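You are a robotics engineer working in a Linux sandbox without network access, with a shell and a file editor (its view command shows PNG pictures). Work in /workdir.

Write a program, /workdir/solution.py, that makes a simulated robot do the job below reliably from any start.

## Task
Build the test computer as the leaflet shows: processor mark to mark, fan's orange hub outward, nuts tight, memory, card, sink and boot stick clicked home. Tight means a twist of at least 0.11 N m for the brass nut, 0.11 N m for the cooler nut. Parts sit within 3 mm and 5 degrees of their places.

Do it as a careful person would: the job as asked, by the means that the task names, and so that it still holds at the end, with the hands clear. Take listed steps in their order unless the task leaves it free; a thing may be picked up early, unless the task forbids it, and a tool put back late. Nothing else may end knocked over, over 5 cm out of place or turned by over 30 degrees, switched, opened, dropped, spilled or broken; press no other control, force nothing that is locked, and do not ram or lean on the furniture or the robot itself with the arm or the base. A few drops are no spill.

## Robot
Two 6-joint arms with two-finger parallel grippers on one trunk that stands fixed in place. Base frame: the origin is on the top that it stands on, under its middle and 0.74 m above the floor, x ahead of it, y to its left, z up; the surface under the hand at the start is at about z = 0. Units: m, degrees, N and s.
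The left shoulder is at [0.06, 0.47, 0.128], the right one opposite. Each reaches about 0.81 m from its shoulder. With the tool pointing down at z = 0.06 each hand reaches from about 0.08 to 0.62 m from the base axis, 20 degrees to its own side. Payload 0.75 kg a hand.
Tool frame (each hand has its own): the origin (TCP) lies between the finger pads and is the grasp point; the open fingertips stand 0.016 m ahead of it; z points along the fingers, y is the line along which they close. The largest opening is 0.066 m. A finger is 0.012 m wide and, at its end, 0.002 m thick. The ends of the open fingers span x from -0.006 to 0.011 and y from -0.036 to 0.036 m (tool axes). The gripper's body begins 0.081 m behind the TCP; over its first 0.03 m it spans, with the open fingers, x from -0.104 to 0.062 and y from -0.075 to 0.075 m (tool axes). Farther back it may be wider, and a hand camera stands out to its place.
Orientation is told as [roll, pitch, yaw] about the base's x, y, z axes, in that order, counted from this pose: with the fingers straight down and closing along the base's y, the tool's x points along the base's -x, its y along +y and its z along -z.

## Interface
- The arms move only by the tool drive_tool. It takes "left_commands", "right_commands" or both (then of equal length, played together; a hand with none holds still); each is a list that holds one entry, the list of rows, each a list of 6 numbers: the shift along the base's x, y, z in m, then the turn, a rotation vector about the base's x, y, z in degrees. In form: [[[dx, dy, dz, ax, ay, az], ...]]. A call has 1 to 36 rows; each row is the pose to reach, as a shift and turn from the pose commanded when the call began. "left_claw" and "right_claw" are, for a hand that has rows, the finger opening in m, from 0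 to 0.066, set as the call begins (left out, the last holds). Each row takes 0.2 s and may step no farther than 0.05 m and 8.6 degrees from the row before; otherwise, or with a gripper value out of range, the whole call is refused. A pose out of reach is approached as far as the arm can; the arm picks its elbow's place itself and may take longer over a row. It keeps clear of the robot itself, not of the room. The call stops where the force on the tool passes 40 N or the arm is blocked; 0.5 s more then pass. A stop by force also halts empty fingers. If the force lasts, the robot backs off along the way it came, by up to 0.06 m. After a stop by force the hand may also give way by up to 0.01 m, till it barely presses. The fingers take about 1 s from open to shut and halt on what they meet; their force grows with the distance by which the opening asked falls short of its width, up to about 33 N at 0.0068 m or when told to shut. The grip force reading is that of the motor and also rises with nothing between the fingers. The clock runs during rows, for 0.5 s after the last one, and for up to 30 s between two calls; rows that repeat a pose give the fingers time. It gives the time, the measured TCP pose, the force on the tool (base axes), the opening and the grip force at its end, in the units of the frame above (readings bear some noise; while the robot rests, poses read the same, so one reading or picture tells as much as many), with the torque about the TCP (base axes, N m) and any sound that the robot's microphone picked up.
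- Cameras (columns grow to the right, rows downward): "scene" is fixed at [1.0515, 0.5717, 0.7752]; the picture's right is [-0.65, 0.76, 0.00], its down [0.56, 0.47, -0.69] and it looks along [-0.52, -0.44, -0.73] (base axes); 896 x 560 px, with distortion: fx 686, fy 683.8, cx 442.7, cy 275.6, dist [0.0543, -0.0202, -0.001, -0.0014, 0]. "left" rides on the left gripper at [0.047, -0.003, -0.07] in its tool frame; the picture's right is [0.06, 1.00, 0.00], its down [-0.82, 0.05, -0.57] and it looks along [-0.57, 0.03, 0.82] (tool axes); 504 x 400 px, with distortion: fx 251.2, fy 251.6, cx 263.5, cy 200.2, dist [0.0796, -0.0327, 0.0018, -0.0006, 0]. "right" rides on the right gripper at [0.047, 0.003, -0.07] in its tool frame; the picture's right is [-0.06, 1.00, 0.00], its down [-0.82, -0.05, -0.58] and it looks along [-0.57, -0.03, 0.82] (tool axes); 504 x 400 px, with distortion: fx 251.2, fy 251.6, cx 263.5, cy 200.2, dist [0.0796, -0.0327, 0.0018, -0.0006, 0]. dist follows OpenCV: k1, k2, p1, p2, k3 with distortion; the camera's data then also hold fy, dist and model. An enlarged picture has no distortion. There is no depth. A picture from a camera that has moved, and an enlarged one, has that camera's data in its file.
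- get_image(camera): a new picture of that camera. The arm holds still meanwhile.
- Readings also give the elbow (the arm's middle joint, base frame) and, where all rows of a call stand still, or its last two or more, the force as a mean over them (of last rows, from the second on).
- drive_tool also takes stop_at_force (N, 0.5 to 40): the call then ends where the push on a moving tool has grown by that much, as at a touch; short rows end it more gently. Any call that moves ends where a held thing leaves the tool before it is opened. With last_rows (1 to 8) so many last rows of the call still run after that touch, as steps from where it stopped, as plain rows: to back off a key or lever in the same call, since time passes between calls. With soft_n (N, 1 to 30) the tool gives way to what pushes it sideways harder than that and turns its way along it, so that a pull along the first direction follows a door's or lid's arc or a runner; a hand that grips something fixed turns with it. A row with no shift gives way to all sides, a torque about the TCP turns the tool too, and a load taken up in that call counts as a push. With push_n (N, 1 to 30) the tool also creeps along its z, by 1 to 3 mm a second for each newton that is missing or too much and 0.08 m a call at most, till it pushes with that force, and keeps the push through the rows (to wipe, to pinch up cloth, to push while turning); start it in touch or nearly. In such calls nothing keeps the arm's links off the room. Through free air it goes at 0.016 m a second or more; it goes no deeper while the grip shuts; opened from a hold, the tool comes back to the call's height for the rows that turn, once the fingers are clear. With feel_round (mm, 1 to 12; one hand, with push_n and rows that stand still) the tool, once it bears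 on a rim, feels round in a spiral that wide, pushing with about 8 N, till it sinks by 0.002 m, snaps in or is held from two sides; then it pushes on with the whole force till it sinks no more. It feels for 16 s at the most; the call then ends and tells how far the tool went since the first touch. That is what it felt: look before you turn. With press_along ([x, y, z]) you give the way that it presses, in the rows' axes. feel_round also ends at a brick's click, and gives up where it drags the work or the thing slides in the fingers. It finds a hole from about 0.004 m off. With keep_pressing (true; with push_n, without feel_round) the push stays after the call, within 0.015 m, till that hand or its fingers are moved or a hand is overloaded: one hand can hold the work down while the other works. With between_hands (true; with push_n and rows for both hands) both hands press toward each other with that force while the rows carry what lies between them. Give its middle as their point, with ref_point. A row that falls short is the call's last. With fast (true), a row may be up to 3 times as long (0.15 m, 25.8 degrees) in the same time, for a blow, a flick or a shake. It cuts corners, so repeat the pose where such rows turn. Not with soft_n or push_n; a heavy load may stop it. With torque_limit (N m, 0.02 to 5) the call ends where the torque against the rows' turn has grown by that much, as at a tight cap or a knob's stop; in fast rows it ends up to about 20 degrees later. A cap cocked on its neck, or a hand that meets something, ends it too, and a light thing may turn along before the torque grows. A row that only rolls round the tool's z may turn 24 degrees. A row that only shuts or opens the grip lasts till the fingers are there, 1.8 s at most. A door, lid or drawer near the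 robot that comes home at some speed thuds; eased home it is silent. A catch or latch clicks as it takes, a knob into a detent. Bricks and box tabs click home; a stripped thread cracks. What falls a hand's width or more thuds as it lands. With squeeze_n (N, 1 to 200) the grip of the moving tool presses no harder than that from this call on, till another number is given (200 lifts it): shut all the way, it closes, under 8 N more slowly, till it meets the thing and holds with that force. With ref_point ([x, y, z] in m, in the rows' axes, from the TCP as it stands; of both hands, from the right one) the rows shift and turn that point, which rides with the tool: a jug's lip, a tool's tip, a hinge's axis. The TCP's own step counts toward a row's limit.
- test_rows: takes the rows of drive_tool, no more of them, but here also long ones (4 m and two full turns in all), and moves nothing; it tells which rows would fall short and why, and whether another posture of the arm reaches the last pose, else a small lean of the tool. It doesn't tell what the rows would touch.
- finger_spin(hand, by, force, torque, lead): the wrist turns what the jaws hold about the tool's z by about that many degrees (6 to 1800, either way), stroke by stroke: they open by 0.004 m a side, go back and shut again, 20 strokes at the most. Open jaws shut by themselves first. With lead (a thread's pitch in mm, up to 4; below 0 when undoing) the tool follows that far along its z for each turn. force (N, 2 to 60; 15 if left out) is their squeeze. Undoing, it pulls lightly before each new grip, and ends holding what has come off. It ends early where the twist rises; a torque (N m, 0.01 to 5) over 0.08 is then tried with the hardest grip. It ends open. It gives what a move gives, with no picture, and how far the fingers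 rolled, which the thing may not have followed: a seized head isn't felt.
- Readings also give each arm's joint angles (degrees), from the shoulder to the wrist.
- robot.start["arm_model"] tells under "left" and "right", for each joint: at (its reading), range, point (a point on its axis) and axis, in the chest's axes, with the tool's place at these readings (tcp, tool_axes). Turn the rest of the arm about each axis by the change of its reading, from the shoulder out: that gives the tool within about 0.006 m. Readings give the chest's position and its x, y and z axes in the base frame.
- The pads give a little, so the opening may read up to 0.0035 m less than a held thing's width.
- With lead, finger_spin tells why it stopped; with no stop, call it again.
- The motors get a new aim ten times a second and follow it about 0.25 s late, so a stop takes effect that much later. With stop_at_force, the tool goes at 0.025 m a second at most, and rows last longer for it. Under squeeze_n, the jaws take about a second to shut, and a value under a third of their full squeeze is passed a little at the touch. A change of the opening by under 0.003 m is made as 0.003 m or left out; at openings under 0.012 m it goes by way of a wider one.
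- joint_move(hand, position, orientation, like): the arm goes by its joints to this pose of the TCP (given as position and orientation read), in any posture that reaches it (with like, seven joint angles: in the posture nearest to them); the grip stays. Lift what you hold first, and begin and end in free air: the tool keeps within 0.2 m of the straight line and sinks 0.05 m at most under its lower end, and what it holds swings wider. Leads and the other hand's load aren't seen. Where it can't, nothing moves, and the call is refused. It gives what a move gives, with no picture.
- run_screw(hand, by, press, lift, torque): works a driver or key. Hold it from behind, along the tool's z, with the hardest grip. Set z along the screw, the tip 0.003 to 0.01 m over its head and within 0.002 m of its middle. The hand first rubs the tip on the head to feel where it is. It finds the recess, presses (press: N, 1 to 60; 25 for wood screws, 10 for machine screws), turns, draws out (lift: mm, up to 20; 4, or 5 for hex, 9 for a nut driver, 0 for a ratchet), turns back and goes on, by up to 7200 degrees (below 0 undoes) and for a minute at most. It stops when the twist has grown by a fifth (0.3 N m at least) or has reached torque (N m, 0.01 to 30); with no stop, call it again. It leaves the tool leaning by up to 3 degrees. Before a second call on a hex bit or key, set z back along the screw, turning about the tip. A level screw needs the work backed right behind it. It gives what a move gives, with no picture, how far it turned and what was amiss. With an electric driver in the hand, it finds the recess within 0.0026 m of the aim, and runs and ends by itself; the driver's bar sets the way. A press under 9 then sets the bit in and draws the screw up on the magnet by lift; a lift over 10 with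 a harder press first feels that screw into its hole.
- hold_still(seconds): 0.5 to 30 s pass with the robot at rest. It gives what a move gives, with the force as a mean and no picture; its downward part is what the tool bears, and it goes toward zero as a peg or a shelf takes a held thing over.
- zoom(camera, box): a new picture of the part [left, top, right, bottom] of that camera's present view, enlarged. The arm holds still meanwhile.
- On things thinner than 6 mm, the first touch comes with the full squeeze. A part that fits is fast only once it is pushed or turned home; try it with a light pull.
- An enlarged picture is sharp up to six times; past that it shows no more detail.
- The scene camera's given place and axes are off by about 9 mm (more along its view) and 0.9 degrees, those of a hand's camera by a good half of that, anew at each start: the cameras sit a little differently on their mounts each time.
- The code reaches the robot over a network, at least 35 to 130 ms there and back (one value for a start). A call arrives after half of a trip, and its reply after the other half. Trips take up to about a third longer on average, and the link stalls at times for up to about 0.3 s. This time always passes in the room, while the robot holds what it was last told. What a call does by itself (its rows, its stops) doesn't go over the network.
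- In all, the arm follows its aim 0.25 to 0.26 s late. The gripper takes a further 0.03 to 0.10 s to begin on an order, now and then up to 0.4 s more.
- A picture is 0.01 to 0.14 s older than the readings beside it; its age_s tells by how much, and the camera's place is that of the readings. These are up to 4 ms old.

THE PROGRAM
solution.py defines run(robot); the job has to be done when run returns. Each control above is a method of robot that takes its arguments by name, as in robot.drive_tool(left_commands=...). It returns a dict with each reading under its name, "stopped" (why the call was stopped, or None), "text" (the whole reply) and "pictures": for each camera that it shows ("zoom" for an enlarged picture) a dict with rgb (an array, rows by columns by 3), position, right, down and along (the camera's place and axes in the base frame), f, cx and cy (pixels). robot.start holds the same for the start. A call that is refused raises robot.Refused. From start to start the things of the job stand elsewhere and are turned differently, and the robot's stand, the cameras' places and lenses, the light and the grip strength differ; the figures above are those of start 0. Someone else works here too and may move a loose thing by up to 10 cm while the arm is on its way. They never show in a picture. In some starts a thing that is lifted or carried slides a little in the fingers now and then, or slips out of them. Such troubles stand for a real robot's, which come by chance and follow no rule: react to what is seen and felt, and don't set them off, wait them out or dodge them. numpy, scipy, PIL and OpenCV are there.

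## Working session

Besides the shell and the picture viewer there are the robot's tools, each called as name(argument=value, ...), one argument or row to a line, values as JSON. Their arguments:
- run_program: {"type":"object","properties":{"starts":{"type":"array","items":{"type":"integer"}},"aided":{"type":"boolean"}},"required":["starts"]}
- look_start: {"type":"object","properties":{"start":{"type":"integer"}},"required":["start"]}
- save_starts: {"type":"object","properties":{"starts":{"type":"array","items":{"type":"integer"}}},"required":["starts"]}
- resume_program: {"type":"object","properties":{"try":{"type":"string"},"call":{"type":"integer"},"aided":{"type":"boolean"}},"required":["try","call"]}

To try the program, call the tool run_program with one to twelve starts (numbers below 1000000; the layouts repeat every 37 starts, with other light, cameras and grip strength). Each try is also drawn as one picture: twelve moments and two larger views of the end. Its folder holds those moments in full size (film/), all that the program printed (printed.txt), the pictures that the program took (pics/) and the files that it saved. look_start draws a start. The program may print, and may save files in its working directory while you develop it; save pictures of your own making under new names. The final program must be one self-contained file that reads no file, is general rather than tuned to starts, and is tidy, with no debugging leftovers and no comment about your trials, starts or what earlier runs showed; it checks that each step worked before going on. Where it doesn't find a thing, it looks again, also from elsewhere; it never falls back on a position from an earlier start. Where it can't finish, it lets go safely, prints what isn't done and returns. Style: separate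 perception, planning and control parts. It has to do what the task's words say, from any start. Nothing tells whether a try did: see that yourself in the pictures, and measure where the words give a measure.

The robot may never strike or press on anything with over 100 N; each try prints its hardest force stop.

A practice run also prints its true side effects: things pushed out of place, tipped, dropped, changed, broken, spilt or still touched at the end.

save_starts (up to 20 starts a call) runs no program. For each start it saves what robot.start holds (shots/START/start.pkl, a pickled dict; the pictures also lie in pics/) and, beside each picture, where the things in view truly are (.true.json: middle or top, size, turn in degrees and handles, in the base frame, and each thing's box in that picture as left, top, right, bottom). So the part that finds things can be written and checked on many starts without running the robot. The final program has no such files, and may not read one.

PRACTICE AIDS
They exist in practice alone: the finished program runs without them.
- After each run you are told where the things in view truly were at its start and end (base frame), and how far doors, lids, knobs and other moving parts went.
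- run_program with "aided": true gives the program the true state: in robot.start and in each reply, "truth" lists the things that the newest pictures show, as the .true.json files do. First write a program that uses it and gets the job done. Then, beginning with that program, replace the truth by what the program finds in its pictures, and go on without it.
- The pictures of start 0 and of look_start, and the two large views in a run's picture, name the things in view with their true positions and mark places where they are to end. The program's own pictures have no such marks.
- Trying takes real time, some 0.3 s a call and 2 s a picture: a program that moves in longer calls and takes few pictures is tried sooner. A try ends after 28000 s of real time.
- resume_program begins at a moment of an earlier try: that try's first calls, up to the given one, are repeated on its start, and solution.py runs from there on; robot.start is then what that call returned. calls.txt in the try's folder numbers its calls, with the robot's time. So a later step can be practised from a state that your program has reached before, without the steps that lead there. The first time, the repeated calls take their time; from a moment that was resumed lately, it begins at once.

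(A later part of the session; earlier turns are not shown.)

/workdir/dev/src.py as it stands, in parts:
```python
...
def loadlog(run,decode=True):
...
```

```bash
cd /workdir; cat src/g_planning.py
```

```text
# ======================================================================================
# Planning: which hand takes a part how, and by which way the arm goes
# ======================================================================================

USABLE_STRETCH = 0.597
TAKING, LEAVING = 3 * MM, 2.5 * MM
BOARD_SPOTS = ((-54, 25, 0), (-54, -5, 0), (-54, 55, 0), (-54, 80, 0), (60, 12, 0), (-10, -66, 0), (-15, 60, 0))
PEDESTALS = ((5, 101.8, 31), (-12, 101.8, 31), (22, 101.8, 31))
PLATE_SPOTS = ((-25, 125, 12), (-70, 135, 12), (-20, 105, 12))


class Trouble(Exception):
    """A step didn't work out."""


def posture_cost(arm, tools):
    """How awkward tool poses are for an arm; infinite where it can't take them."""
    joints, stretch = arm.joints_for(tools)
    cost = 0.09 / np.maximum(FULL_STRETCH + 0.005 - stretch, 0.001) + 0.5 * (joints[..., 3] / (90 * DEG)) ** 2
    cost += (np.maximum(38 * DEG - joints[..., 4], 0) / (12 * DEG)) ** 2 + 0.3 * (joints[..., 5] / (150 * DEG)) ** 4
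    return np.where((stretch < USABLE_STRETCH) & ((joints > JOINT_LOW) & (joints < JOINT_HIGH)).all(axis=-1), cost, np.inf)


def lean_cost(tools):
    """Hands and cameras that look straight down work best."""
    sight = 0.82 * tools[..., 2, 2] - 0.57 * tools[..., 2, 0]
    lean, slant = (np.arccos(np.clip(-cosine, -1, 1)) for cosine in (tools[..., 2, 2], sight))
    return (lean / (30 * DEG)) ** 2 + 0.5 * (slant / (60 * DEG)) ** 2


def closeness_cost(bodies, obstacles, least, ample):
    free = gap(skin(bodies), obstacles, ample)
    if free < least - min(least, 2 * MM) - 0.2 * MM:
        return np.inf
    return 2 * ((ample - free) / (ample - least)) ** 2 + 2 * max(least - free, 0) / MM


def hand_cost(tool, opening, obstacles):
    """How cramped a hand is among obstacles; infinite where it touches one."""
    bodies = hand_bodies(tool, opening)
    cost = closeness_cost(bodies[2:], obstacles, 2 * MM, 12 * MM)
    return cost if cost == np.inf else cost + 0.5 * closeness_cost(bodies[:2], obstacles, 0.3 * MM, 2.5 * MM)


@dataclass
class Stance:
    """An arm with a grasp on a part that stands at a place."""
    arm: Arm
    grasp: np.ndarray
    width: float
    place: np.ndarray
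    cost: float

    @property
    def tool(self):
        return self.place @ self.grasp


def pivot_cost(kind, places, tools):
    """How hard a part's weight tries to swing it about the line between the pads."""
    lever = places[..., :3, :3] @ kind.middle + places[..., :3, 3] - tools[..., :3, :3] @ PAD - tools[..., :3, 3]
    return (kind.weight * (np.cross(lever, Z) * tools[..., :3, 1]).sum(axis=-1) / 0.03) ** 2


class Access:
    """What each of some grasps costs one arm, at the best of some places of the part and through moves from there."""

    def __init__(self, arm, kind, grasps, places, moves, obstacles, margin):
        self.arm, self.kind, self.grasps, self.places = arm, kind, grasps, np.array(places)
        self.obstacles, self.margin, self.known = obstacles, margin, {}
        self.tools = np.array([[move(place) @ grasps.tools for move in moves] for place in places])
        self.rough = posture_cost(arm, self.tools).max(axis=1) + lean_cost(self.tools[:, 0])
        self.rough += pivot_cost(kind, self.places[:, None], self.tools[:, 0]) + grasps.costs / 2

    @property
    def least(self):
        return self.rough.min(axis=0)

    def only(self, place):
        result = copy(self)
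        result.places, result.tools, result.rough = (each[[place]] for each in (self.places, self.tools, self.rough))
        return result

    def crowding(self, place, index):
        tools = self.tools[place, :, index]
        key = fingerprint(tools[0])
            opening = opened(self.grasps.widths[index], self.margin)
            cost = 0.0 if self.grasps.free(index, self.kind.shape) else np.inf
            for tool in tools:
                cost = cost if cost == np.inf else max(cost, hand_cost(tool, opening, self.obstacles))
            if cost < np.inf:
                links = self.arm.links_at(self.arm.joints_for(tools[0])[0])
                cost += closeness_cost(list(zip(LINKS, links)), self.obstacles[1:], 10 * MM, 30 * MM)
            self.known[key] = cost

    def stance(self, index):
        best, cost = 0, np.inf
        for place in np.argsort(self.rough[:, index]):
            if self.rough[place, index] >= cost:
                break
            total = self.rough[place, index] + self.crowding(place, index)
            if total < cost:
                best, cost = place, total
        return Stance(self.arm, self.grasps.tools[index], self.grasps.widths[index], self.places[best], cost)


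@dataclass
class Route:
    """A part's way to its seat: stances for taking and leaving it in turn. Hands may meet in the air."""
    stances: list
    extra: float = 0.0
    in_air: bool = False

    @property
    def cost(self):
        return sum(stance.cost for stance in self.stances) + self.extra


NO_ROUTE = Route([], 60.0)


def cheaper(*routes):
    return min(routes, key=lambda route: route.cost)


def direct_route(take, leave, best):
    """One grasp that serves at both ends, if that beats the best route so far."""
    first = take.least
    bounds = first + leave.least
    for index in np.argsort(bounds):
        if bounds[index] >= best.cost * (0.92 if best.stances else 1):
            break
        end = leave.stance(index)
        if end.cost + first[index] < best.cost:
            best = cheaper(best, Route([take.stance(index), end]))
    return best


def set_down_route(take, drop, lift, leave, best, extra=3.0):
    """The part is set down at one of the places that drop and lift share, and taken anew."""
    second = (lift.rough + leave.least).min(axis=1)
    bounds = (take.least + drop.rough).min(axis=1) + second + extra
    for place in np.argsort(bounds)[:30]:
        if bounds[place] >= 0.85 * best.cost:
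            break
        there = direct_route(take, drop.only(place), Route([], best.cost - second[place] - extra))
        if there.stances:
            onward = direct_route(lift.only(place), leave, Route([], best.cost - there.cost - extra))
            if onward.stances:
                best = Route(there.stances + onward.stances, extra)
    return best


def backed(tool, distance):
    return tool @ shift(-Z * distance)


def clash_cost(shape, giving, taking):
    """How close two hands come to each other as one takes a part over and the other draws back."""
    cost = 0.0
    for backs in ((0, 0), (0, 0.018), (0.018, 0), (0, 0.04), (0.04, 0)):
        first, second = (hand_bodies(backed(stance.grasp, back), opened(stance.width, margin))
                         for stance, back, margin in zip((giving, taking), backs, (LEAVING, TAKING)))
        if gap(skin(first + second, 2), [(shape, at())], MM) < MM:
            return np.inf
        cost = max(cost, closeness_cost(first[2:], second, 7 * MM, 20 * MM) + closeness_cost(first[:2], second, 3 * MM, 10 * MM))
        if cost == np.inf:
            break
    return cost


def meeting(world, kind, giving, taking, obstacles):
    """Stances of the two hands at the best place in the air for passing a part."""
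    across = unit(giving.grasp[:3, 2] - taking.grasp[:3, 2])
    middle = (giving.grasp[:3, 3] + taking.grasp[:3, 3]) / 2
    ahead = -Y * giving.arm.side
    lined = Rotation.align_vectors([ahead], [across])[0].as_matrix()
    turns = [rot(Z * yaw * DEG) @ rot(X * tip * DEG) @ rot(ahead * roll * DEG) @ lined
             for yaw, tip, roll in product((-20, 0, 20), (-25, 0, 25), range(0, 360, 20))]
    spots = list(product((0.34, 0.42), (-0.08, 0, 0.08), (0.23, 0.29)))
    places = world.stand.pose @ np.array([shift(spot) @ pose(turn) @ shift(-middle) for spot in spots for turn in turns])
    costs = np.zeros((2, len(places)))
    for cost, stance in zip(costs, (giving, taking)):
        tools = places @ stance.grasp
        cost += np.maximum(posture_cost(stance.arm, tools), posture_cost(stance.arm, backed(tools, 0.05)))
        cost += 0.05 * lean_cost(tools) + pivot_cost(kind, places, tools)
    for index in np.argsort(costs.sum(axis=0))[:25]:
        if costs[:, index].sum() == np.inf:
            break
        pair = [Stance(stance.arm, stance.grasp, stance.width, places[index], cost)
                for stance, cost in zip((giving, taking), costs[:, index])]
        left, right = (stance.arm.bodies(stance.arm.joints_for(stance.tool)[0]) for stance in pair)
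        moving = skin(left + right + [(kind.shape, places[index])], 3)
        if min(gap(moving, obstacles, 0.03), gap(skin(left[-2:], 2), right, 0.03), gap(skin(right[-2:], 2), left, 0.03)) >= 0.03:
            return pair
    return None


def air_route(world, take, leave, best, extra=3.0):
    """The part passes from one hand to the other in the air."""
    def apart(point):
        ends = [access.grasps.tools[:, :3] @ np.r_[point, 1] for access in (take, leave)]
        return np.linalg.norm(ends[0][:, None] - ends[1][None], axis=2)

    palms = apart(-0.1 * Z)
    extras = np.where((palms > 0.1) & (apart(PAD) > 0.009), extra + (np.maximum(0.16 - palms, 0) / 0.03) ** 2, np.inf)
    bounds = take.least[:, None] + leave.least[None] + extras + 3
    giving, taking, effort = cache(take.stance), cache(leave.stance), 0
    for first, second in zip(*np.unravel_index(np.argsort(bounds, axis=None)[:20000], bounds.shape)):
        if bounds[first, second] >= best.cost - 0.5 or effort > (400 if best.stances else 1500):
            break
        route = Route([giving(first), taking(second)], extras[first, second], True)
        if route.cost + 3 < best.cost - 0.5:
            route.extra += clash_cost(take.kind.shape, *route.stances)
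            effort += 1
        if route.cost + 3 < best.cost - 0.5:
            pair = meeting(world, take.kind, *route.stances, leave.obstacles)
            effort += 15
            if pair:
                route.stances[1:1] = pair
                best = cheaper(best, route)
    return best


def parking_places(world, part, obstacles):
    """Free places on the board and on the frame's plate where a part may stand for a while."""
    bases = [world.frame.pose @ at(*spot) for spot in PLATE_SPOTS]
    if world.board.parent is world.frame:
        flat = part.shape.high[2] < 0.02
        bases += [world.board.pose @ at(*spot) for spot in BOARD_SPOTS + (PEDESTALS if flat else ())]
    if world.cooler.parent is world.board and part.kind.size < 0.015:
        bases.append(world.cooler.pose @ at(z=106.1))
    places = [base @ at(yaw=yaw) for base in bases for yaw in np.arange(0, 360 / len(part.kind.alike), 15)]
    points = part.shape.skin[::len(part.shape.skin) // 500 + 1]
    return [place for place in places if gap(carry(place, points) + 2.5 * MM * Z, obstacles, 2.4 * MM) >= 2.4 * MM]


def plan_route(world, part, seat):
    """The easiest way to bring a part from where it lies, or from the hand that has it, to its seat."""
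    kind, obstacles, holder = part.kind, world.bodies(world.family(part)), world.holder(part)
    places = [seat.pose @ turn for turn in kind.alike]
    moves = [raised(kind.let_go * MM), raised((kind.mouth + 10) * MM)]
    lifting = [raised(0), raised(0.03)]
    leaves = {arm: Access(arm, kind, kind.grasps, places, moves, obstacles, LEAVING) for arm in world.arms.values()}
    if holder:
        held = Grasps(inverse(part.local)[None], np.array([holder.opening + MM]), np.zeros(1), {0: True})
        takes = {holder: Access(holder, kind, held, [part.pose], lifting[:1], [], 0)}
        takes[holder].rough[:] = 0
        best = direct_route(takes[holder], Access(holder, kind, held, places, moves, obstacles, LEAVING), NO_ROUTE)
    else:
        takes = {arm: Access(arm, kind, kind.grasps, [part.pose], lifting, obstacles, TAKING) for arm in leaves}
        best = NO_ROUTE
        for arm, take in takes.items():
            best = direct_route(take, leaves[arm], best)
    pairs = sorted(product(takes.values(), leaves.values()), key=lambda pair: pair[0].least.min() + pair[1].least.min())
    parking = cache(lambda: parking_places(world, part, obstacles) if kind.stands else [])
    for take, leave in pairs:
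        if take.least.min() + leave.least.min() + 7 < best.cost and parking():
            drop = Access(take.arm, kind, take.grasps, parking(), lifting[:1], obstacles, LEAVING)
            lift = Access(leave.arm, kind, leave.grasps, parking(), lifting[:1], obstacles, TAKING)
            best = set_down_route(take, drop, lift, leave, best)
        if take.arm is not leave.arm and take.least.min() + leave.least.min() + 9 < best.cost:
            best = air_route(world, take, leave, best, 6.0 if kind.stands else 3.0)
    if not best.stances:
        raise Trouble(f"no way to bring the {part.name} to its place")
    return best


def plan_stroke(world, nut, seat):
    """The best long clockwise stroke about a seated nut: the stance where it starts, and its angle."""
    step, count = 7.5, 48
    every, obstacles = nut.kind.grasps, world.bodies([nut])
    chosen = every.tools[:, 1, 1] > 0.999
    grasps = Grasps(every.tools[chosen], every.widths[chosen], every.costs[chosen])
    places = [seat.pose @ at(yaw=-step * index) for index in range(count)]
    runs = (np.arange(count)[:, None] + np.arange(25)) % count

    def best_run(costs, jumps):
        worst = np.maximum.accumulate(np.maximum(costs[runs[:, 1:]], costs[:, None]) + jumps[runs[:, :-1]], axis=1)
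        scores = worst + 330 / (step * np.arange(1, 25))
        first, length = np.unravel_index(scores.argmin(), scores.shape)
        return scores.min(), first, step * (length + 1) * DEG

    options = []
    for arm in world.arms.values():
        access = Access(arm, nut.kind, grasps, places, [raised(0)], obstacles, LEAVING)
        joints = arm.joints_for(access.tools[:, 0])[0]
        jumps = np.where(np.abs(np.roll(joints, -1, axis=0) - joints).max(axis=2) > 25 * DEG, np.inf, 0)
        options += [(best_run(access.rough[:, index], jumps[:, index])[0], access, index, jumps[:, index])
                    for index in range(len(grasps.tools))]
    best, angle = Stance(None, None, 0, None, np.inf), 0
    for bound, access, index, jumps in sorted(options, key=lambda option: option[0]):
        if bound >= best.cost:
            break
        costs = [cost + access.crowding(place, index) if cost < best.cost else np.inf
                 for place, cost in enumerate(access.rough[:, index])]
        score, first, length = best_run(np.array(costs), jumps)
        if score < best.cost:
            best, angle = Stance(access.arm, grasps.tools[index], grasps.widths[index], places[first], score), length
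    if best.arm is None:
        raise Trouble(f"no room to turn the {nut.name}")
    return best, angle


def best_stance(world, kind, grasps, place, moves, obstacles, margin):
    best = Stance(None, None, 0, None, np.inf)
    for arm in world.arms.values():
        access = Access(arm, kind, grasps, [place], moves, obstacles, margin)
        bounds = access.least
        for index in np.argsort(bounds):
            if bounds[index] >= best.cost:
                break
            best = min(best, access.stance(index), key=lambda stance: stance.cost)
    if best.arm is None:
        raise Trouble("no room for the hand")
    return best


def hand_axes(leans):
    """Orientations of a hand that closes along a level line."""
    return [rot(Z * yaw * DEG) @ rot(Y * lean * DEG) @ DOWN for yaw, lean in product(range(0, 360, 15), leans)]


def plan_press(world, part):
    """The stance in which the tips of the shut fingers touch the top of a seated part."""
    crown = np.r_[np.array(part.kind.crown) * MM, 0]
    crown[2] = part.shape.top_near(crown[:2])
    tools = [pose(axes, crown - (TIP @ axes.T)[(TIP @ axes[2]).argmin()]) for axes in hand_axes(np.arange(-45, 46, 10))]
    grasps = Grasps(np.array(tools), np.zeros(len(tools)), np.zeros(len(tools)), dict.fromkeys(range(len(tools)), True))
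    return best_stance(world, replace(part.kind, weight=0), grasps, part.pose, [raised(-2 * MM), raised(0.02)],
                       world.bodies([part]), 0)


def plan_drag(world):
    """How to pull the frame a little nearer to the middle between the arms: a stance and the move, or None."""
    x, y = carry(inverse(world.stand.pose), world.frame.pose[:3, 3])[:2]
    wanted = np.array([np.clip(0.41 - x, -0.033, 0), np.clip(-0.01 - y, -0.017, 0.017), 0])
    if wanted[0] > -0.02:
        return None
    standoff = max(np.array(STANDOFFS) * MM, key=lambda spot: unit(spot - [0.005, 0.01]) @ wanted[:2])
    tools = [pose(axes, np.r_[standoff, 0.0205] - axes @ PAD) for axes in hand_axes(np.arange(-30, 31, 10))]
    grasps = Grasps(np.array(tools), np.full(len(tools), 8.5 * MM), np.zeros(len(tools)),
                    dict.fromkeys(range(len(tools)), True))
    moves = [raised(0), lambda place: shift(wanted) @ place]
    obstacles = world.bodies([world.frame]) + [(Shape(world.frame.shape.solids[1:3]), world.frame.pose)]
    return best_stance(world, replace(BRASS_NUT, weight=0), grasps, world.frame.pose, moves, obstacles, 2 * TAKING), wanted


def plan_aside(world, part):
    """A free place on the table for a held part, the way up that it is now, that its hand can reach."""
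    arm, obstacles = world.holder(part), world.bodies(world.family(part))
    held = Grasps(inverse(part.local)[None], np.array([arm.opening]), np.zeros(1), {0: True})
    axes = max(part.kind.attitudes, key=lambda axes: axes[2] @ part.pose[2, :3])
    height = -(part.shape.corners @ axes[2]).min()
    places = [at(x, y * arm.side, yaw=yaw) @ pose(axes, Z * height)
              for x, y, yaw in product((-240, -160, -80, 0, 80), (300, 380, 510), range(0, 360, 30))]
    places = [place for place in places if gap(carry(place, part.shape.skin[::4]) + 5 * MM * Z, obstacles, 4 * MM) >= 4 * MM]
    stance = Access(arm, part.kind, held, places, [raised(0), raised(0.02)], obstacles, LEAVING).stance(0) if places else None
    if stance is None or stance.cost == np.inf:
        raise Trouble(f"no place to put the {part.name} down")
    return stance.place


def raised(height):
    return lambda place: shift(Z * height) @ place


def line(arm, start, end, step=15 * MM):
    """Joint angles along a straight line of the tool, without its start."""
    move, turn = difference(start, end)
    count = int(max(np.linalg.norm(move) / step, np.linalg.norm(turn) / (5 * DEG))) + 1
    tools = np.array([between(start, end, (index + 1) / count) for index in range(count)])
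    return list(np.clip(arm.joints_for(tools)[0], JOINT_LOW - 4 * DEG, JOINT_HIGH + 4 * DEG))


def stride(start, end):
    """A length for the way between two sets of joint angles, in which turns of the tool count too."""
    move, turn = difference(posture(start).tool, posture(end).tool)
    return max(np.linalg.norm(move), 0.32 * np.linalg.norm(turn), 0.2 * np.abs(end - start).max())


def paced(waypoints, longest, shortest):
    """Points along a path in joint space, closer together near its ends, with their distance from the nearer end."""
    fine = [waypoints[0]]
    for start, end in zip(waypoints, waypoints[1:]):
        count = int(np.abs(end - start).max() / (8 * DEG)) + 1
        fine += [start + (end - start) * (index + 1) / count for index in range(count)]
    marks = np.cumsum([0] + [stride(start, end) + 1e-9 for start, end in zip(fine, fine[1:])])
    spots = [0.0]
    while spots[-1] < marks[-1]:
        spots.append(spots[-1] + min(longest, shortest + 0.6 * spots[-1], shortest + 0.4 * (marks[-1] - spots[-1])))
    spots = np.array(spots[1:]) * marks[-1] / spots[-1]
    return np.array([np.interp(spots, marks, column) for column in np.transpose(fine)]).T, np.minimum(spots, marks[-1] - spots)


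class Router:
    """Finds a way for one arm and its load past the things and the other arm."""
    MARGIN = 14 * MM

    def __init__(self, world, arm, opening):
        load = world.family(arm.tool)
        self.arm = arm
        self.obstacles = world.bodies(load) + world.other(arm).bodies()
        carried = [(thing.shape, inverse(arm.tool.pose) @ thing.pose) for thing in load]
        self.points = np.concatenate([skin(hand_bodies(at(), opening), 3)] + [
            carry(place, shape.skin[::len(shape.skin) // 700 + 1]) for shape, place in carried])

    def room(self, joints):
        *links, tool = self.arm.links_at(joints)
        return min(gap(carry(tool, self.points), self.obstacles, self.MARGIN),
                   gap(skin(zip(LINKS, links), 4), self.obstacles[1:], self.MARGIN))

    def shortfall(self, waypoints, least, enough):
        """By how much the path comes too close to something; near its ends it may be as close as they are."""
        worst = 0.0
        for joints, distance in zip(*paced(waypoints, 22 * MM, 8 * MM)):
            worst = max(worst, min(self.MARGIN - MM, least - 1.5 * MM + 0.08 * distance) - self.room(joints))
            if worst > enough:
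                break
        return worst

    def ways(self, start, end):
        arm = self.arm
        first, last = arm.links_at(start)[2], arm.links_at(end)[2]
        yield [start, end]
        for height in (0.09, 0.14, 0.19, 0.25, 0.32, 0.39):
            up, over = (shift(Z * max(height - tool[2, 3], 0)) @ tool for tool in (first, last))
            rise, fall = line(arm, first, up, 0.03), line(arm, over, last, 0.03)[:-1] + [end]
            top = line(arm, over, over)
            yield [start] + rise + top + fall
            if height > 0.2:
                middle = np.r_[(start[0] + end[0]) / 2, arm.joints_for(rest_pose(arm, 0.45, height))[0][1:]]
                yield [start] + rise + [middle] + top + fall

    def way(self, start, end):
        """The first of some ever higher ways that is free, or else the least cramped, and its shortfall."""
        least = min(self.room(start), self.room(end))
        best, worst = None, np.inf
        for waypoints in self.ways(start, end):
            shortfall = self.shortfall(waypoints, least, worst if worst < np.inf else 0.02)
            if shortfall < worst:
                best, worst = waypoints, shortfall
            if worst == 0:
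                break
        return best, worst


def rest_pose(arm, reach=0.22, height=0.27):
    """The hand in front of its shoulder, out of the other's way and out of the scene camera's sight lines."""
    return arm.shoulder.pose @ pose(rot(Y * -12 * DEG) @ DOWN, [reach, 0.03 * arm.side, height - SHOULDER[2]])


def lookout(world, arm, point, distance, bearing=None):
    """A tool pose from which the arm's camera sees a point past the fingers, if need be from a given side; or None."""
    sight = unit(arm.camera.local[:3, :3] @ [0, -0.33, 1])
    tools, costs = [], []
    for heading, slant, roll in product(np.arange(-180, 180, 30), (0, 20, 40), np.arange(-180, 180, 30)):
        along = rot(Z * heading * DEG) @ rot(Y * -slant * DEG) @ -Z
        turn = np.cross(sight, along)
        axes = rot(along * roll * DEG) @ rot(unit(turn) * np.arccos(sight @ along))
        tools.append(pose(axes, point - distance * along - axes @ arm.camera.local[:3, 3]))
        costs.append((slant / 40) ** 2 if bearing is None else 12 * np.sum((along - bearing) ** 2))
    tools = np.array(tools)
    costs = np.array(costs) + posture_cost(arm, tools) + 0.3 * lean_cost(tools)
    costs += np.abs(arm.joints_for(tools)[0] - arm.joints).max(axis=1) / (120 * DEG)
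    router = Router(world, arm, WIDEST)
    for index in np.argsort(costs)[:40]:
        if costs[index] < np.inf and router.room(arm.joints_for(tools[index])[0]) >= router.MARGIN:
            return tools[index]
    return None
```

```bash
cd /workdir; ./lg 014_start111 | sed -n '118,200p' | head -40; grep -n -E '^\[8[2-7] ' runs/014_start111/log.txt | cut -c1-150; cat runs/014_start111/printed.txt | tail -30 | cut -c1-250
```

```text
[327 466] lower -0.5 4 [0. 0.] 0.0 [-0.7 -0.3 1.6 -0.6 1.1 -0.2] [1.2 1.7 0.4]
[331 469] REVIEW tower cooler [T, F] True 0.0 [-0.6 -0.6 1.2 0. -0.2 -0.2]
[331 469] ===== 10 fan
[332 469] twins fan scene [ 661.17 -661.17] 727
[332 469] ROUTE fan [('l', 1, 15), ('l', 2, 15), ('r', 7, 37), ('r', 4, 37)] False
[337 483] at grasp 0.56 [0.5 0. 3.3]
[338 484] grip fan 24.1 25.0 33.0
[340 485] taken [ 0.2 -1.61 -4.6 ] 24.1 [ 1.4 0.2 0.6 0. 1.3 -0.6]
[341 488] STOPPED stopped in row 4 (left hand): the held thing left the tool; the commanded pose is now the measured one
[341 488] TEXT stopped in row 4 (left hand): the held thing left the tool; the commanded pose is now the measured one
[341 488] TROUBLE Dropped('it slipped out of the left hand')
[346 493] twins fan scene [ 539. -539.] 539
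[346 493] TROUBLE Trouble('no way to bring the fan to its place')
[346 493] TROUBLE Trouble('no way to bring the fan to its place')
[346 493] TROUBLE Trouble('no way to bring the fan to its place')
[346 493] TROUBLE Trouble('no way to bring the fan to its place')
[346 493] TROUBLE Trouble('no way to bring the fan to its place')
[346 493] FAILED Traceback (most recent call last):
 File "solution.py", line 11, in run
 try: J.carry_out(J.steps[i])
 ~~~~~~~~~~~^^^^^^^^^^^^
 File "/workdir/src/j_job.py", line 174, in carry_out
 raise Trouble(f"giving up on the {step.title}")
src.Trouble: giving up on the fan

[346 493] ===== end
97:[85 112] at grasp 1.82 [ 2.  -0.3 -3.4]
98:[86 114] grip coin cell 24.5 20.0 33.2
99:[87 115] TROUBLE Dropped('it slipped out of the left hand')
coin cell: it slipped out of the left hand
coin cell: the fingers missed the coin cell
coin cell: the fingers missed the coin cell
coin cell: no way to bring the coin cell to its place
coin cell: no way to bring the coin cell to its place
coin cell: no way to bring the coin cell to its place
3 Trouble('giving up on the coin cell')
Not done: brass nut on the board, brass nut on the board, coin cell, chipset sink, processor, contact frame, tower cooler, cooler nut, cooler nut, fan, memory stick, memory stick, video card, brass nut on the post, boot stick, slim drive, slim drive
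fan: it slipped out of the left hand
fan: no way to bring the fan to its place
fan: no way to bring the fan to its place
fan: no way to bring the fan to its place
fan: no way to bring the fan to its place
fan: no way to bring the fan to its place
10 Trouble('giving up on the fan')
Not done: brass nut on the board, brass nut on the board, coin cell, cooler nut, cooler nut, fan, memory stick, memory stick, video card, brass nut on the post, boot stick, slim drive, slim drive
Not done: brass nut on the board, brass nut on the board, coin cell, cooler nut, cooler nut, fan, memory stick, memory stick, video card, brass nut on the post, boot stick, slim drive, slim drive
```

```bash
cd /workdir; sed -n 90,99p runs/014_start111/log.txt | cut -c1-150; grep -n -E '^\[3(3[2-9]|4[0-6]) ' runs/014_start111/log.txt | cut -c1-150 | grep -v TROUBLE; cat > /tmp/a.py <<'EOF'
from src import *
L=loadlog('014_start111',False)
for i in list(range(82,88))+list(range(337,343)):
    n,k,r=L[i]
    print(i,n,r.get('t'),r.get('left_position'),r.get('left_orientation'),r.get('left_opening'),r.get('left_force'), len(k.get('left_commands',[[]])[0]))
EOF
./py /tmp/a.py
```

```text
[77 98]    #45 scene frame: ok s=0.73 n=543 z=0.3 [-0.1 -0.  -0. ] [-0.  0. -0.]
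[77 98]    #46 scene main board: ok s=0.70 n=512 z=0.6 [-0.3 -0.1  0.1] [-0.  0. -0.]
[77 98] REVIEW main board [np.True_, np.True_] True 0.0 [ 0.1 -0.2 -0.2  0.   0.  -0.2]
[77 98] ===== 3 coin cell
[77 98] ROUTE coin cell [('l', 5, 23), ('l', 2, 82), ('r', 2, 82), ('r', 6, 45)] True
[80 108]    #47 left trays: ok s=0.49 n=506 z=2.2 [-1.1  3.4  1.2] [ 0.  -0.3  0. ]
[80 108]    #48 left coin cell: ok s=0.76 n=113 z=0.5 [ 0.1  0.3 -0. ] [-0.  -0.1  0.2]
[85 112] at grasp 1.82 [ 2.  -0.3 -3.4]
[86 114] grip coin cell 24.5 20.0 33.2
[87 115] TROUBLE Dropped('it slipped out of the left hand')
383:[332 469]    #156 scene fan: ok s=0.74 n=582 z=0.7 [0.2 0.1 0.2] [-0.  0.  0.]
384:[332 469] twins fan scene [ 661.17 -661.17] 727
385:[332 469] ROUTE fan [('l', 1, 15), ('l', 2, 15), ('r', 7, 37), ('r', 4, 37)] False
386:[335 481]    #157 left trays: ok s=0.58 n=310 z=1.1 [0.5 0.4 0.5] [-0.  -0.1  0.1]
387:[335 481]    #158 left fan: ok s=0.90 n=268 z=1.4 [-1.  -0.4 -0.1] [-0.1 -0.4 -0.1]
388:[337 483] at grasp 0.56 [0.5 0.  3.3]
389:[338 484] grip fan 24.1 25.0 33.0
390:[340 485]    #159 left fan: ok s=0.85 n=277 z=1.1 [-0.3  0.6 -0.4] [-0.7 -0.1  0.6]
391:[340 485] taken [ 0.2  -1.61 -4.6 ] 24.1 [ 1.4  0.2  0.6  0.   1.3 -0.6]
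392:[340 485] travel left 21 4.2
393:[341 488]    STOPPED stopped in row 4 (left hand): the held thing left the tool; the commanded pose is now the measured one
394:[341 488]    TEXT stopped in row 4 (left hand): the held thing left the tool; the commanded pose is now the measured one
396:[344 493]    #160 scene trays: ok s=0.55 n=531 z=0.9 [0.1 0.  0. ] [ 0. -0. -0.]
397:[344 493] guess fan [-154.  257.   19.] 0.88 318 1.83 1.83
398:[344 493] guess fan [-180.  332.   15.] 0.9 317 1.48 1.48
399:[344 493] guess fan [-203.  281.   11.] 0.89 321 1.74 1.74
400:[344 493] guess fan [-95. 260.   5.] 0.45 151 0.11 0.11
401:[345 493]    #161 scene fan: ok s=0.84 n=589 z=3.3 [3.9 1.5 3.6] [-0.2 -0.3  0.5]
402:[346 493]    #162 scene fan: ok s=0.85 n=591 z=1.4 [0.8 0.1 0.7] [ 0.1 -0.  -0.1]
403:[346 493] twins fan scene [ 539. -539.] 539
409:[346 493] FAILED Traceback (most recent call last):
417:[346 493] ===== end
82 joint_move 110.0 [0.646, 0.4472, 0.0308] [2.8, -22.5, -1.7] 0.026 [-3.1, 0.5, 1.7] 0
83 joint_move 110.8 [0.6459, 0.448, 0.0284] [3.2, -22.3, -1.9] 0.026 [-4.1, -0.5, 0.7] 0
84 joint_move 111.7 [0.6455, 0.448, 0.0283] [3.1, -22.1, -1.5] 0.026 [5.8, 0.0, -2.5] 0
85 joint_move 112.5 [0.6444, 0.4484, 0.0282] [3.2, -21.8, -1.8] 0.026 [2.0, -0.3, -3.4] 0
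86 drive_tool 113.8 [0.6449, 0.4478, 0.0279] [3.1, -22.0, -1.8] 0.0245 [7.2, -0.3, 0.7] 1
87 drive_tool 115.0 [0.645, 0.4475, 0.0557] [3.2, -22.1, -1.9] 0.0186 [0.3, -0.7, -4.7] 3
337 joint_move 482.9 [0.2803, 0.3192, 0.0867] [-2.4, 12.6, 109.4] 0.0306 [0.5, 0.0, 3.3] 0
338 drive_tool 484.2 [0.2792, 0.3193, 0.0861] [-2.2, 12.5, 109.3] 0.0241 [0.1, -1.1, -0.6] 1
339 drive_tool 485.4 [0.2802, 0.3202, 0.1174] [-2.8, 12.6, 109.2] 0.0241 [0.2, -1.6, -4.6] 3
340 zoom None None None None None 0
341 drive_tool 487.9 [0.2807, 0.3223, 0.1824] [-3.6, 12.8, 109.8] 0.0 [2.3, -0.8, 0.5] 22
342 drive_tool 492.1 [0.2764, 0.508, 0.2689] [3.5, -12.3, 0.7] 0.0 [0.5, -0.5, -4.0] 18
```

```bash
cd /workdir; grep -c -E ' taken | passed ' runs/01[1-4]*/log.txt | tr '\n' ' '; echo; grep -E 'left the tool|thud|crack|STOPPED' runs/01[1-4]*/log.txt | grep -v 'TEXT stopped' | cut -c1-170; echo; grep -E ' taken | passed ' runs/01[3-4]*/log.txt | sed -e 's/  */ /g' | awk -F'[][]' '{print $1 $2 " " $(NF-1)}' | awk '{m=0; for(i=NF-5;i<=NF;i++){v=$i<0?-$i:$i; if(v>m)m=v}; if(m>2.6) print}'
```

```text
runs/011_start2/log.txt:0 runs/012_start113/log.txt:0 runs/012_start2/log.txt:0 runs/012_start39/log.txt:0 runs/012_start76/log.txt:0 runs/013_start2/log.txt:0 runs/013_start39/log.txt:0 runs/013_start76/log.txt:0 runs/013_start8/log.txt:0 runs/014_start111/log.txt:9 runs/014_start113/log.txt:4 runs/014_start114/log.txt:11 runs/014_start115/log.txt:6 runs/014_start116/log.txt:11 runs/014_start117/log.txt:0 runs/014_start118/log.txt:12 runs/014_start119/log.txt:6 runs/014_start120/log.txt:12 runs/014_start121/log.txt:10 runs/014_start123/log.txt:6 runs/014_start124/log.txt:4 
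runs/012_start113/log.txt:[137 256]    STOPPED stopped in row 3 (left hand): the torque grew by the amount asked; the commanded pose is now the measured one
runs/012_start76/log.txt:[30 61]    STOPPED stopped in row 2 (left hand): it sank and bears again, or is held from two sides; the commanded pose is now the measured one
runs/012_start76/log.txt:[33 78]    STOPPED the grip shut on nothing
runs/012_start76/log.txt:[33 78]    TEXT heard: thud | fingers rolled: 46.0 | strokes: 1 | stopped: the grip shut on nothing
runs/012_start76/log.txt:[34 80]    STOPPED the jaws are shut, and hold nothing
runs/012_start76/log.txt:[35 82]    STOPPED the jaws are shut, and hold nothing
runs/014_start111/log.txt:[91 125]    TEXT heard: thud
runs/014_start111/log.txt:[341 488]    STOPPED stopped in row 4 (left hand): the held thing left the tool; the commanded pose is now the measured one
runs/014_start114/log.txt:[370 582]    STOPPED stopped in row 1 (left hand): the held thing left the tool; the commanded pose is now the measured one
runs/014_start118/log.txt:[383 619]    STOPPED stopped (right hand): the force on the tool passed its limit at 43 N (the readings are from after the stop); the commanded 
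runs/014_start118/log.txt:[384 620]    STOPPED stopped (right hand): the force on the tool passed its limit at 41 N (the readings are from after the stop); the commanded 

runs/014_start114/log.txt:369 578 -20.2 -0.1 23.4 0.1 -0.7 0.3
runs/014_start116/log.txt:313 381 -4. -0.3 -1.3 0.3 -2.6 0.1
runs/014_start116/log.txt:355 433  0.8 -0.5 4.2 0.1 1.6 0.6
runs/014_start116/log.txt:382 456 -2.9 -0.5 -1.1 0.2 -2.3 0.4
runs/014_start118/log.txt:90 112 -1.6 0.3 3.6 -0.2 -1.9 0. awk: cmd. line:1: (FILENAME=- FNR=48) fatal: attempt to access field -1
```

```bash
cd /workdir; ./lg 014_start114 | grep -v -E 'lower|push|File|~~|raise|Traceback' | sed -n '20,100p'
```

```text
[111 143] sight [1 1 1 1] [ 0.4 -0.6 25.1 -0.2 -0.4 0.2]
[115 145] sight [1 1 1 1] [ 0.8 0.7 14.1 -0.3 0.1 0.5]
[117 147] enter 0 0.44
[126 154] REVIEW coin cell [T, T] True 0.0 [ 0.2 -0.5 -0.7 0. 0.5 -0.1]
[126 154] ===== 4 chipset sink
[126 154] ROUTE chipset sink [('l', 7, 22), ('l', 1, 39), ('r', 1, 39), ('r', 5, 45)] True
[133 177] at grasp 0.65 [ 6.3 -4.7 -1.9]
[134 178] grip chipset sink 23.0 24.0 33.4
[136 179] taken [-0.3 1.3 -3.9] 22.7 [ 0. -0.2 -0.1 0.5 -0.7 -0.3]
[144 194] meet 1.67 [ 3.2 6.1 -0.2] [ 5. -7.7 1.1]
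[145 194] REFUSED it found no way there; nothing moved
[146 196] REFUSED it found no way there; nothing moved
[147 196] REFUSED it found no way there; nothing moved
[148 197] meet 0.96 [3.8 6.7 1.99] [ 5. -7.7 1.1]
[149 198] grip chipset sink 22.7 24.0 32.8
[152 201] passed [ 0.1 0.1 0.5 -0.3 1. 0.3]
[156 208] sight [1 1 1 1] [-3.8 -1.7 13.7 -0.1 0.7 0.4]
[159 209] sight [1 1 1 1] [-0.8 -0.5 7.3 -0.4 0.6 0.6]
[161 212] enter 0 0.62
[178 225] TEXT heard: snap
[180 227] ===== 5 processor
[181 227] twins processor scene [364.79 -1.56 6.44 12.44] 365
[181 227] ROUTE processor [('l', 3, 7), ('l', 2, 8), ('r', 3, 30), ('r', 3, 30)] False
[189 245] at grasp 1.38 [ 4.4 -2.7 -1.9]
[190 246] grip processor 32.6 35.0 32.9
[192 248] taken [ 0.7 -0.8 -4.1] 32.6 [-1.1 0.1 1.3 0.6 -0.2 0.2]
[194 251] sight [1 1] [-0.4 -0.7 10.4 0.2 0.9 -0.4]
[199 256] ROUTE processor [('r', 3, 30), ('r', 3, 30)] False
[207 271] at grasp 1.05 [ 0.2 -0. -0.4]
[208 272] grip processor 32.6 35.0 33.2
[210 273] taken [ 0.3 -0.2 -4.6] 32.6 [-0.3 0.1 0.8 0.1 1.1 0.1]
[213 276] sight [1 1 1 1] [-1.7 0.5 13.7 -0.4 0.1 -0.2]
[218 279] sight [1 1 1 1] [-0.1 -0.5 6.8 -0.1 0. 0.3]
[221 282] enter 0 0.5
[235 292] REVIEW processor [T, T] True 0.0 [-0. -0.3 0.3 0.2 0.2 0.1]
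[235 292] ===== 6 contact frame
[235 292] ROUTE contact frame [('l', 2, 8), ('l', 5, 8), ('r', 4, 22), ('r', 3, 22)] False
[243 325] at grasp 1.68 [ 3.5 -2.5 -2.7]
[244 326] grip contact frame 4.2 5.45 32.5
[246 328] taken [-0.2 -1.5 -3.8] 4.2 [-0.9 0.1 0.9 -0.5 -0.1 -0. ]
[248 330] sight [1 1] [-1. 0.2 11.9 0. -0. 0.1]
[253 336] ROUTE contact frame [('r', 4, 22), ('r', 3, 22)] False
[257 347] TROUBLE Missing("the contact frame isn't where it was")
[286 392] ROUTE contact frame [('l', 8, 6), ('l', 4, 8), ('r', 6, 37), ('r', 4, 37)] False
[290 432] TROUBLE Missing("the contact frame isn't where it was")
[307 462] TROUBLE Trouble('no way to bring the contact frame to its place')
[308 472] TROUBLE Trouble('no way to bring the contact frame to its place')
[308 472] TROUBLE Trouble('no way to bring the contact frame to its place')
[308 472] TROUBLE Trouble('no way to bring the contact frame to its place')
 try: J.carry_out(J.steps[i])
src.Trouble: giving up on the contact frame

[309 499] ===== 7 tower cooler
[309 499] ROUTE tower cooler [('l', 2, 30), ('l', 3, 30), ('r', 2, 22), ('r', 2, 23)] False
[315 509] at grasp 0.56 [ 2. -1.1 -2.8]
[316 510] grip tower cooler 39.7 40.0 33.4
[318 512] taken [-1.2 -1.1 -7.7] 39.7 [ 0.7 1.4 1. -0.8 0.5 -0.5]
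[321 523] sight [1 1] [ 1.2 -0.3 11.4 -2. -0.1 0. ]
[326 528] ROUTE tower cooler [('r', 2, 22), ('r', 2, 23)] False
[333 539] at grasp 0.65 [-3.3 -2.8 0.4]
[334 540] grip tower cooler 39.7 40.0 33.3
[336 541] taken [-0.8 0.5 -7. ] 39.7 [ 0.2 0.3 -0.6 -0.1 0.3 -0.2]
[340 551] sight [1 1 1 1] [ 0.6 -2.2 23.3 -0.4 0.3 -0.2]
[345 554] sight [1 1 1 1] [-0.5 -0.9 9.7 -0.4 0.2 0.2]
[348 557] enter 0 1.02
[354 561] REVIEW tower cooler [T, T] True 0.0 [ 1.1 0.4 0.4 0. -0. -0.1]
[354 561] ===== 10 fan
[355 561] twins fan scene [ 538. -538.] 538
[355 561] ROUTE fan [('l', 3, 38), ('l', 4, 38), ('r', 4, 22), ('r', 2, 22)] False
[363 576] at grasp 0.68 [-3.7 2.2 -0.9]
[364 577] grip fan 24.0 25.0 33.2
[369 578] taken [ 1. -1. -3.8] 25.0 [-20.2 -0.1 23.4 0.1 -0.7 0.3]
[369 578] ROUTE fan [('l', 0, 38), ('l', 3, 38), ('r', 4, 22), ('r', 2, 22)] False
[370 582] STOPPED stopped in row 1 (left hand): the held thing left the tool; the commanded pose is now the measured one
[370 582] TEXT stopped in row 1 (left hand): the held thing left the tool; the commanded pose is now the measured one
[370 582] TROUBLE Dropped('it slipped out of the left hand')
[381 596] twins fan scene [ 429.7 -429.7] 507
[381 596] ROUTE fan [('l', 3, 36), ('l', 4, 38), ('r', 4, 22), ('r', 2, 22)] False
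[389 605] at grasp 1.77 [ 8.41 -6.49 -0.5 ]
[390 606] grip fan 0.0 25.0 26.1
[392 608] TROUBLE Missing('the fingers missed the fan')
```

```bash
cd /workdir; grep -E '^\[(24[7-9]|25[0-7]) ' runs/014_start114/log.txt | grep -v guess | sed -e 's/  */ /g' | cut -c1-150; grep -E '^\[(37[0-9]|38[0-9]) ' runs/014_start114/log.txt | grep -v guess | sed -e 's/  */ /g' | cut -c1-130 | tail -12
```

```text
[248 330] #106 left main board: ok s=0.74 n=434 z=1.3 [-0.4 0.2 0.9] [-0.1 0.1 -0.1]
[248 330] #107 left contact frame: ok s=0.59 n=447 z=0.6 [ 0.1 0. -0.1] [-0.2 -0. -0. ]
[248 330] sight [1 1] [-1. 0.2 11.9 0. -0. 0.1]
[251 333] lower -0.5 1.5 [0. 0.] 0.0 [-0.4 1. -1.6 0.6 -0.1 -0.1] [ 5.4 -9.2 5.9]
[253 336] ROUTE contact frame [('r', 4, 22), ('r', 3, 22)] False
[256 347] #108 right main board: ok s=0.75 n=389 z=0.9 [ 0. -0. 0.1] [-0.1 -0. 0.2]
[256 347] #109 right contact frame: NO s=0.16 n=653 z=3.1 [ 0.6 1.6 -0.6] [-0.5 0.5 3.4]
[257 347] #110 right main board: ok s=0.72 n=389 z=2.0 [-0.2 -0.1 -0.1] [-0. 0. -0.]
[257 347] #111 right contact frame: NO s=0.24 n=565 z=2.5 [ 2.1 1.2 -4.8] [-1.6 -0.2 5.3]
[257 347] TROUBLE Missing("the contact frame isn't where it was")
[375 587] #172 scene fan: NO s=0.38 n=483 z=0.4 [ 0.3 -0. -0. ] [-0.1 -0.8 0.9]
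[377 593] #173 left trays: ok s=0.62 n=356 z=1.4 [-0.8 -0.6 -0.6] [ 0. 0.2 -0. ]
[379 596] #174 left trays: ok s=0.63 n=344 z=0.5 [-0.2 -0.1 -0.1] [0. 0. 0.]
[380 596] #175 left fan: ok s=0.59 n=152 z=0.8 [-0.4 0.4 0.2] [-0.6 1.5 0.1]
[381 596] #176 scene fan: NO s=0.24 n=627 z=1.9 [-0.5 -0.3 0.5] [ 0.4 3.3 -0.7]
[381 596] twins fan scene [ 429.7 -429.7] 507
[381 596] ROUTE fan [('l', 3, 36), ('l', 4, 38), ('r', 4, 22), ('r', 2, 22)] False
[383 600] #177 left trays: ok s=0.64 n=233 z=0.6 [-0. -0.4 -0.2] [-0. 0. -0.]
[383 600] #178 left fan: NO s=0.40 n=268 z=4.7 [ 0.4 -4. -0.4] [0.1 0.5 0.4]
[384 600] #179 left trays: ok s=0.63 n=232 z=0.5 [-0.1 -0. -0.1] [-0. 0. -0.]
[384 600] #180 left fan: ok s=0.67 n=272 z=2.2 [ 9.7 -8.1 1.3] [ 2.2 4.3 -0. ]
[389 605] at grasp 1.77 [ 8.41 -6.49 -0.5 ]
```

```bash
cd /workdir; ./lg 014_start118 | grep -v -E 'push|File|~~|raise|Traceback' | sed -n '1,75p'
```

```text
[54 67] frame [-31.9 -4.6 -0. -0. -0. -0.6]
[54 67] ===== 0 main board
[54 67] ROUTE main board [('r', 6, 22), ('r', 7, 22)] False
[60 76] at grasp 0.75 [ 0.1 -0.1 0.4]
[61 77] grip main board 44.2 44.5 33.0
[63 78] taken [ 0.67 -0.2 -9. ] 44.2 [-0.5 -0.1 0.3 -0.2 0.2 0.1]
[66 83] sight [0 1 1 1] [-2.1 1.5 22. -0.1 0.1 0.2]
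[69 85] sight [0 1 1 1] [-0.6 0.2 11.7 -0.4 -0.2 0.4]
[72 88] enter 0 0.44
[73 89] lower 4.0 2 [0. 0.] 0.0 [ 0.1 0.1 3.4 0.2 -0. -0.3] [ 6.89 5.51 -3.22]
[74 90] lower -0.5 4 [0. 0.] 0.0 [ 0.6 -0.5 -0.2 -0. -0. -0.2] [-0.09 -0.6 2.6 ]
[78 93] REVIEW main board [T, T] True 0.0 [ 0.3 -0.4 -0. -0.1 -0. -0.1]
[78 93] ===== 11 memory stick
[79 93] twins memory stick scene [ 691. -691.] 696
[79 93] ROUTE memory stick [('l', 9, 7), ('l', 2, 36), ('r', 1, 36), ('r', 4, 30)] True
[87 109] at grasp 1.3 [ 7.8 -1. -0.02]
[88 110] grip memory stick 5.4 6.6 33.0
[90 112] taken [-6.1 0.5 -0.79] 5.4 [-1.6 0.3 3.6 -0.2 -1.9 0. ]
[97 125] meet 1.03 [ 0.49 1. -3.2 ] [ 5.2 -6.8 2.79]
[102 128] meet 0.99 [-1.1 -1.4 0.5] [ 5.2 -6.8 2.79]
[103 130] grip memory stick 5.4 6.6 33.0
[106 132] passed [-0.2 -0. -1.4 -0.1 -0.4 0.1]
[111 146] sight [1 1 1 1] [ 1.2 0.2 19.4 0.8 0.1 0.1]
[114 148] sight [1 1 1 1] [ 1. -0.3 8.9 0.1 0.2 -0. ]
[117 151] enter 0 1.44
[118 152] lower -0.5 2 [0. 0.] 0.0 [ 0.3 0.6 0.2 -0.2 0.1 0.1] [-2.29 -3.8 4.31]
[119 152] lower 0.2 4 [0. 0.] 0.0 [ 0.1 0.7 0.2 -0.2 0.1 0.2] [2. 2. 1.7]
[130 160] REVIEW memory stick [T, F] True 0.7 [ 0.1 -0.1 1.1 1.1 -0.8 0. ]
[141 178] REVIEW memory stick [T, F] True 0.7 [ 1.5 0.7 0.2 -0.8 -0.1 0.4]
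[141 178] TROUBLE Trouble("the memory stick isn't home")
[142 181] ROUTE memory stick [('r', 2, 15), ('r', 2, 15)] False
[146 191] TROUBLE Missing("the memory stick isn't where it was")
[166 233] twins memory stick scene [-314.91 314.91] 976
[166 233] ROUTE memory stick [('r', 2, 5), ('r', 3, 0)] False
[169 244] TROUBLE Missing("the memory stick isn't where it was")
[251 449] TROUBLE Missing("the memory stick isn't found")
[267 477] twins memory stick scene [-438.73 438.73] 807
[267 477] TROUBLE Trouble('no way to bring the memory stick to its place')
[267 477] TROUBLE Trouble('no way to bring the memory stick to its place')
 try: J.carry_out(J.steps[i])
src.Trouble: giving up on the memory stick

[268 489] ===== 12 memory stick
[269 489] twins memory stick scene [ 652.05 -652.05] 656
[269 489] TROUBLE Trouble('no way to bring the memory stick to its place')
[269 489] TROUBLE Trouble('no way to bring the memory stick to its place')
[269 489] TROUBLE Trouble('no way to bring the memory stick to its place')
[269 489] TROUBLE Trouble('no way to bring the memory stick to its place')
[269 489] TROUBLE Trouble('no way to bring the memory stick to its place')
[269 489] TROUBLE Trouble('no way to bring the memory stick to its place')
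 try: J.carry_out(J.steps[i])
src.Trouble: giving up on the memory stick

[269 489] ===== 13 video card
[269 489] ROUTE video card [('r', 2, 22), ('r', 3, 22)] False
[275 504] at grasp 0.66 [0.1 0.2 0.7]
[276 505] grip video card 30.4 30.8 33.5
[278 506] taken [-0.22 -1.3 -7.8 ] 30.4 [ 0.1 -0.6 0.1 0.5 -0.1 0.2]
[281 511] sight [0 1 0 1] [-4.4 2.1 18.4 0.2 0.8 0.3]
[283 511] sight [0 1 0 1] [-4.3 1.6 18.3 0.1 0.8 0.4]
[283 511] TROUBLE Trouble("the place for the video card isn't seen")
[284 514] ROUTE video card [('r', 0, 22), ('r', 2, 23)] False
[287 515] sight [0 1 0 1] [-0.4 -0.4 20.5 0.1 0. -0.1]
[289 515] sight [0 1 0 1] [-0.5 -1.1 20.4 -0.1 0. -0. ]
[289 515] TROUBLE Trouble("the place for the video card isn't seen")
[290 518] ROUTE video card [('r', 0, 23), ('r', 2, 23)] False
[293 519] sight [0 1 0 1] [ 1.6 0.5 23.9 0.5 -0.2 -0.4]
[295 519] sight [0 1 0 0] [ 1.7 -1.2 23.8 -0.5 -0.2 -0.2]
[295 519] TROUBLE Trouble("the place for the video card isn't seen")
[296 522] ROUTE video card [('r', 0, 23), ('r', 2, 24)] False
[299 524] sight [0 1 0 1] [-2.3 -0.2 20.9 0.2 0.2 -0. ]
[301 524] sight [0 1 0 1] [-2.4 -0.6 21. 0.1 0.2 -0. ]
[301 524] TROUBLE Trouble("the place for the video card isn't seen")
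[302 527] ROUTE video card [('r', 0, 23), ('r', 2, 23)] False
[305 528] sight [0 1 0 1] [-0.6 2.5 23.5 0.6 0.2 -0.1]
```

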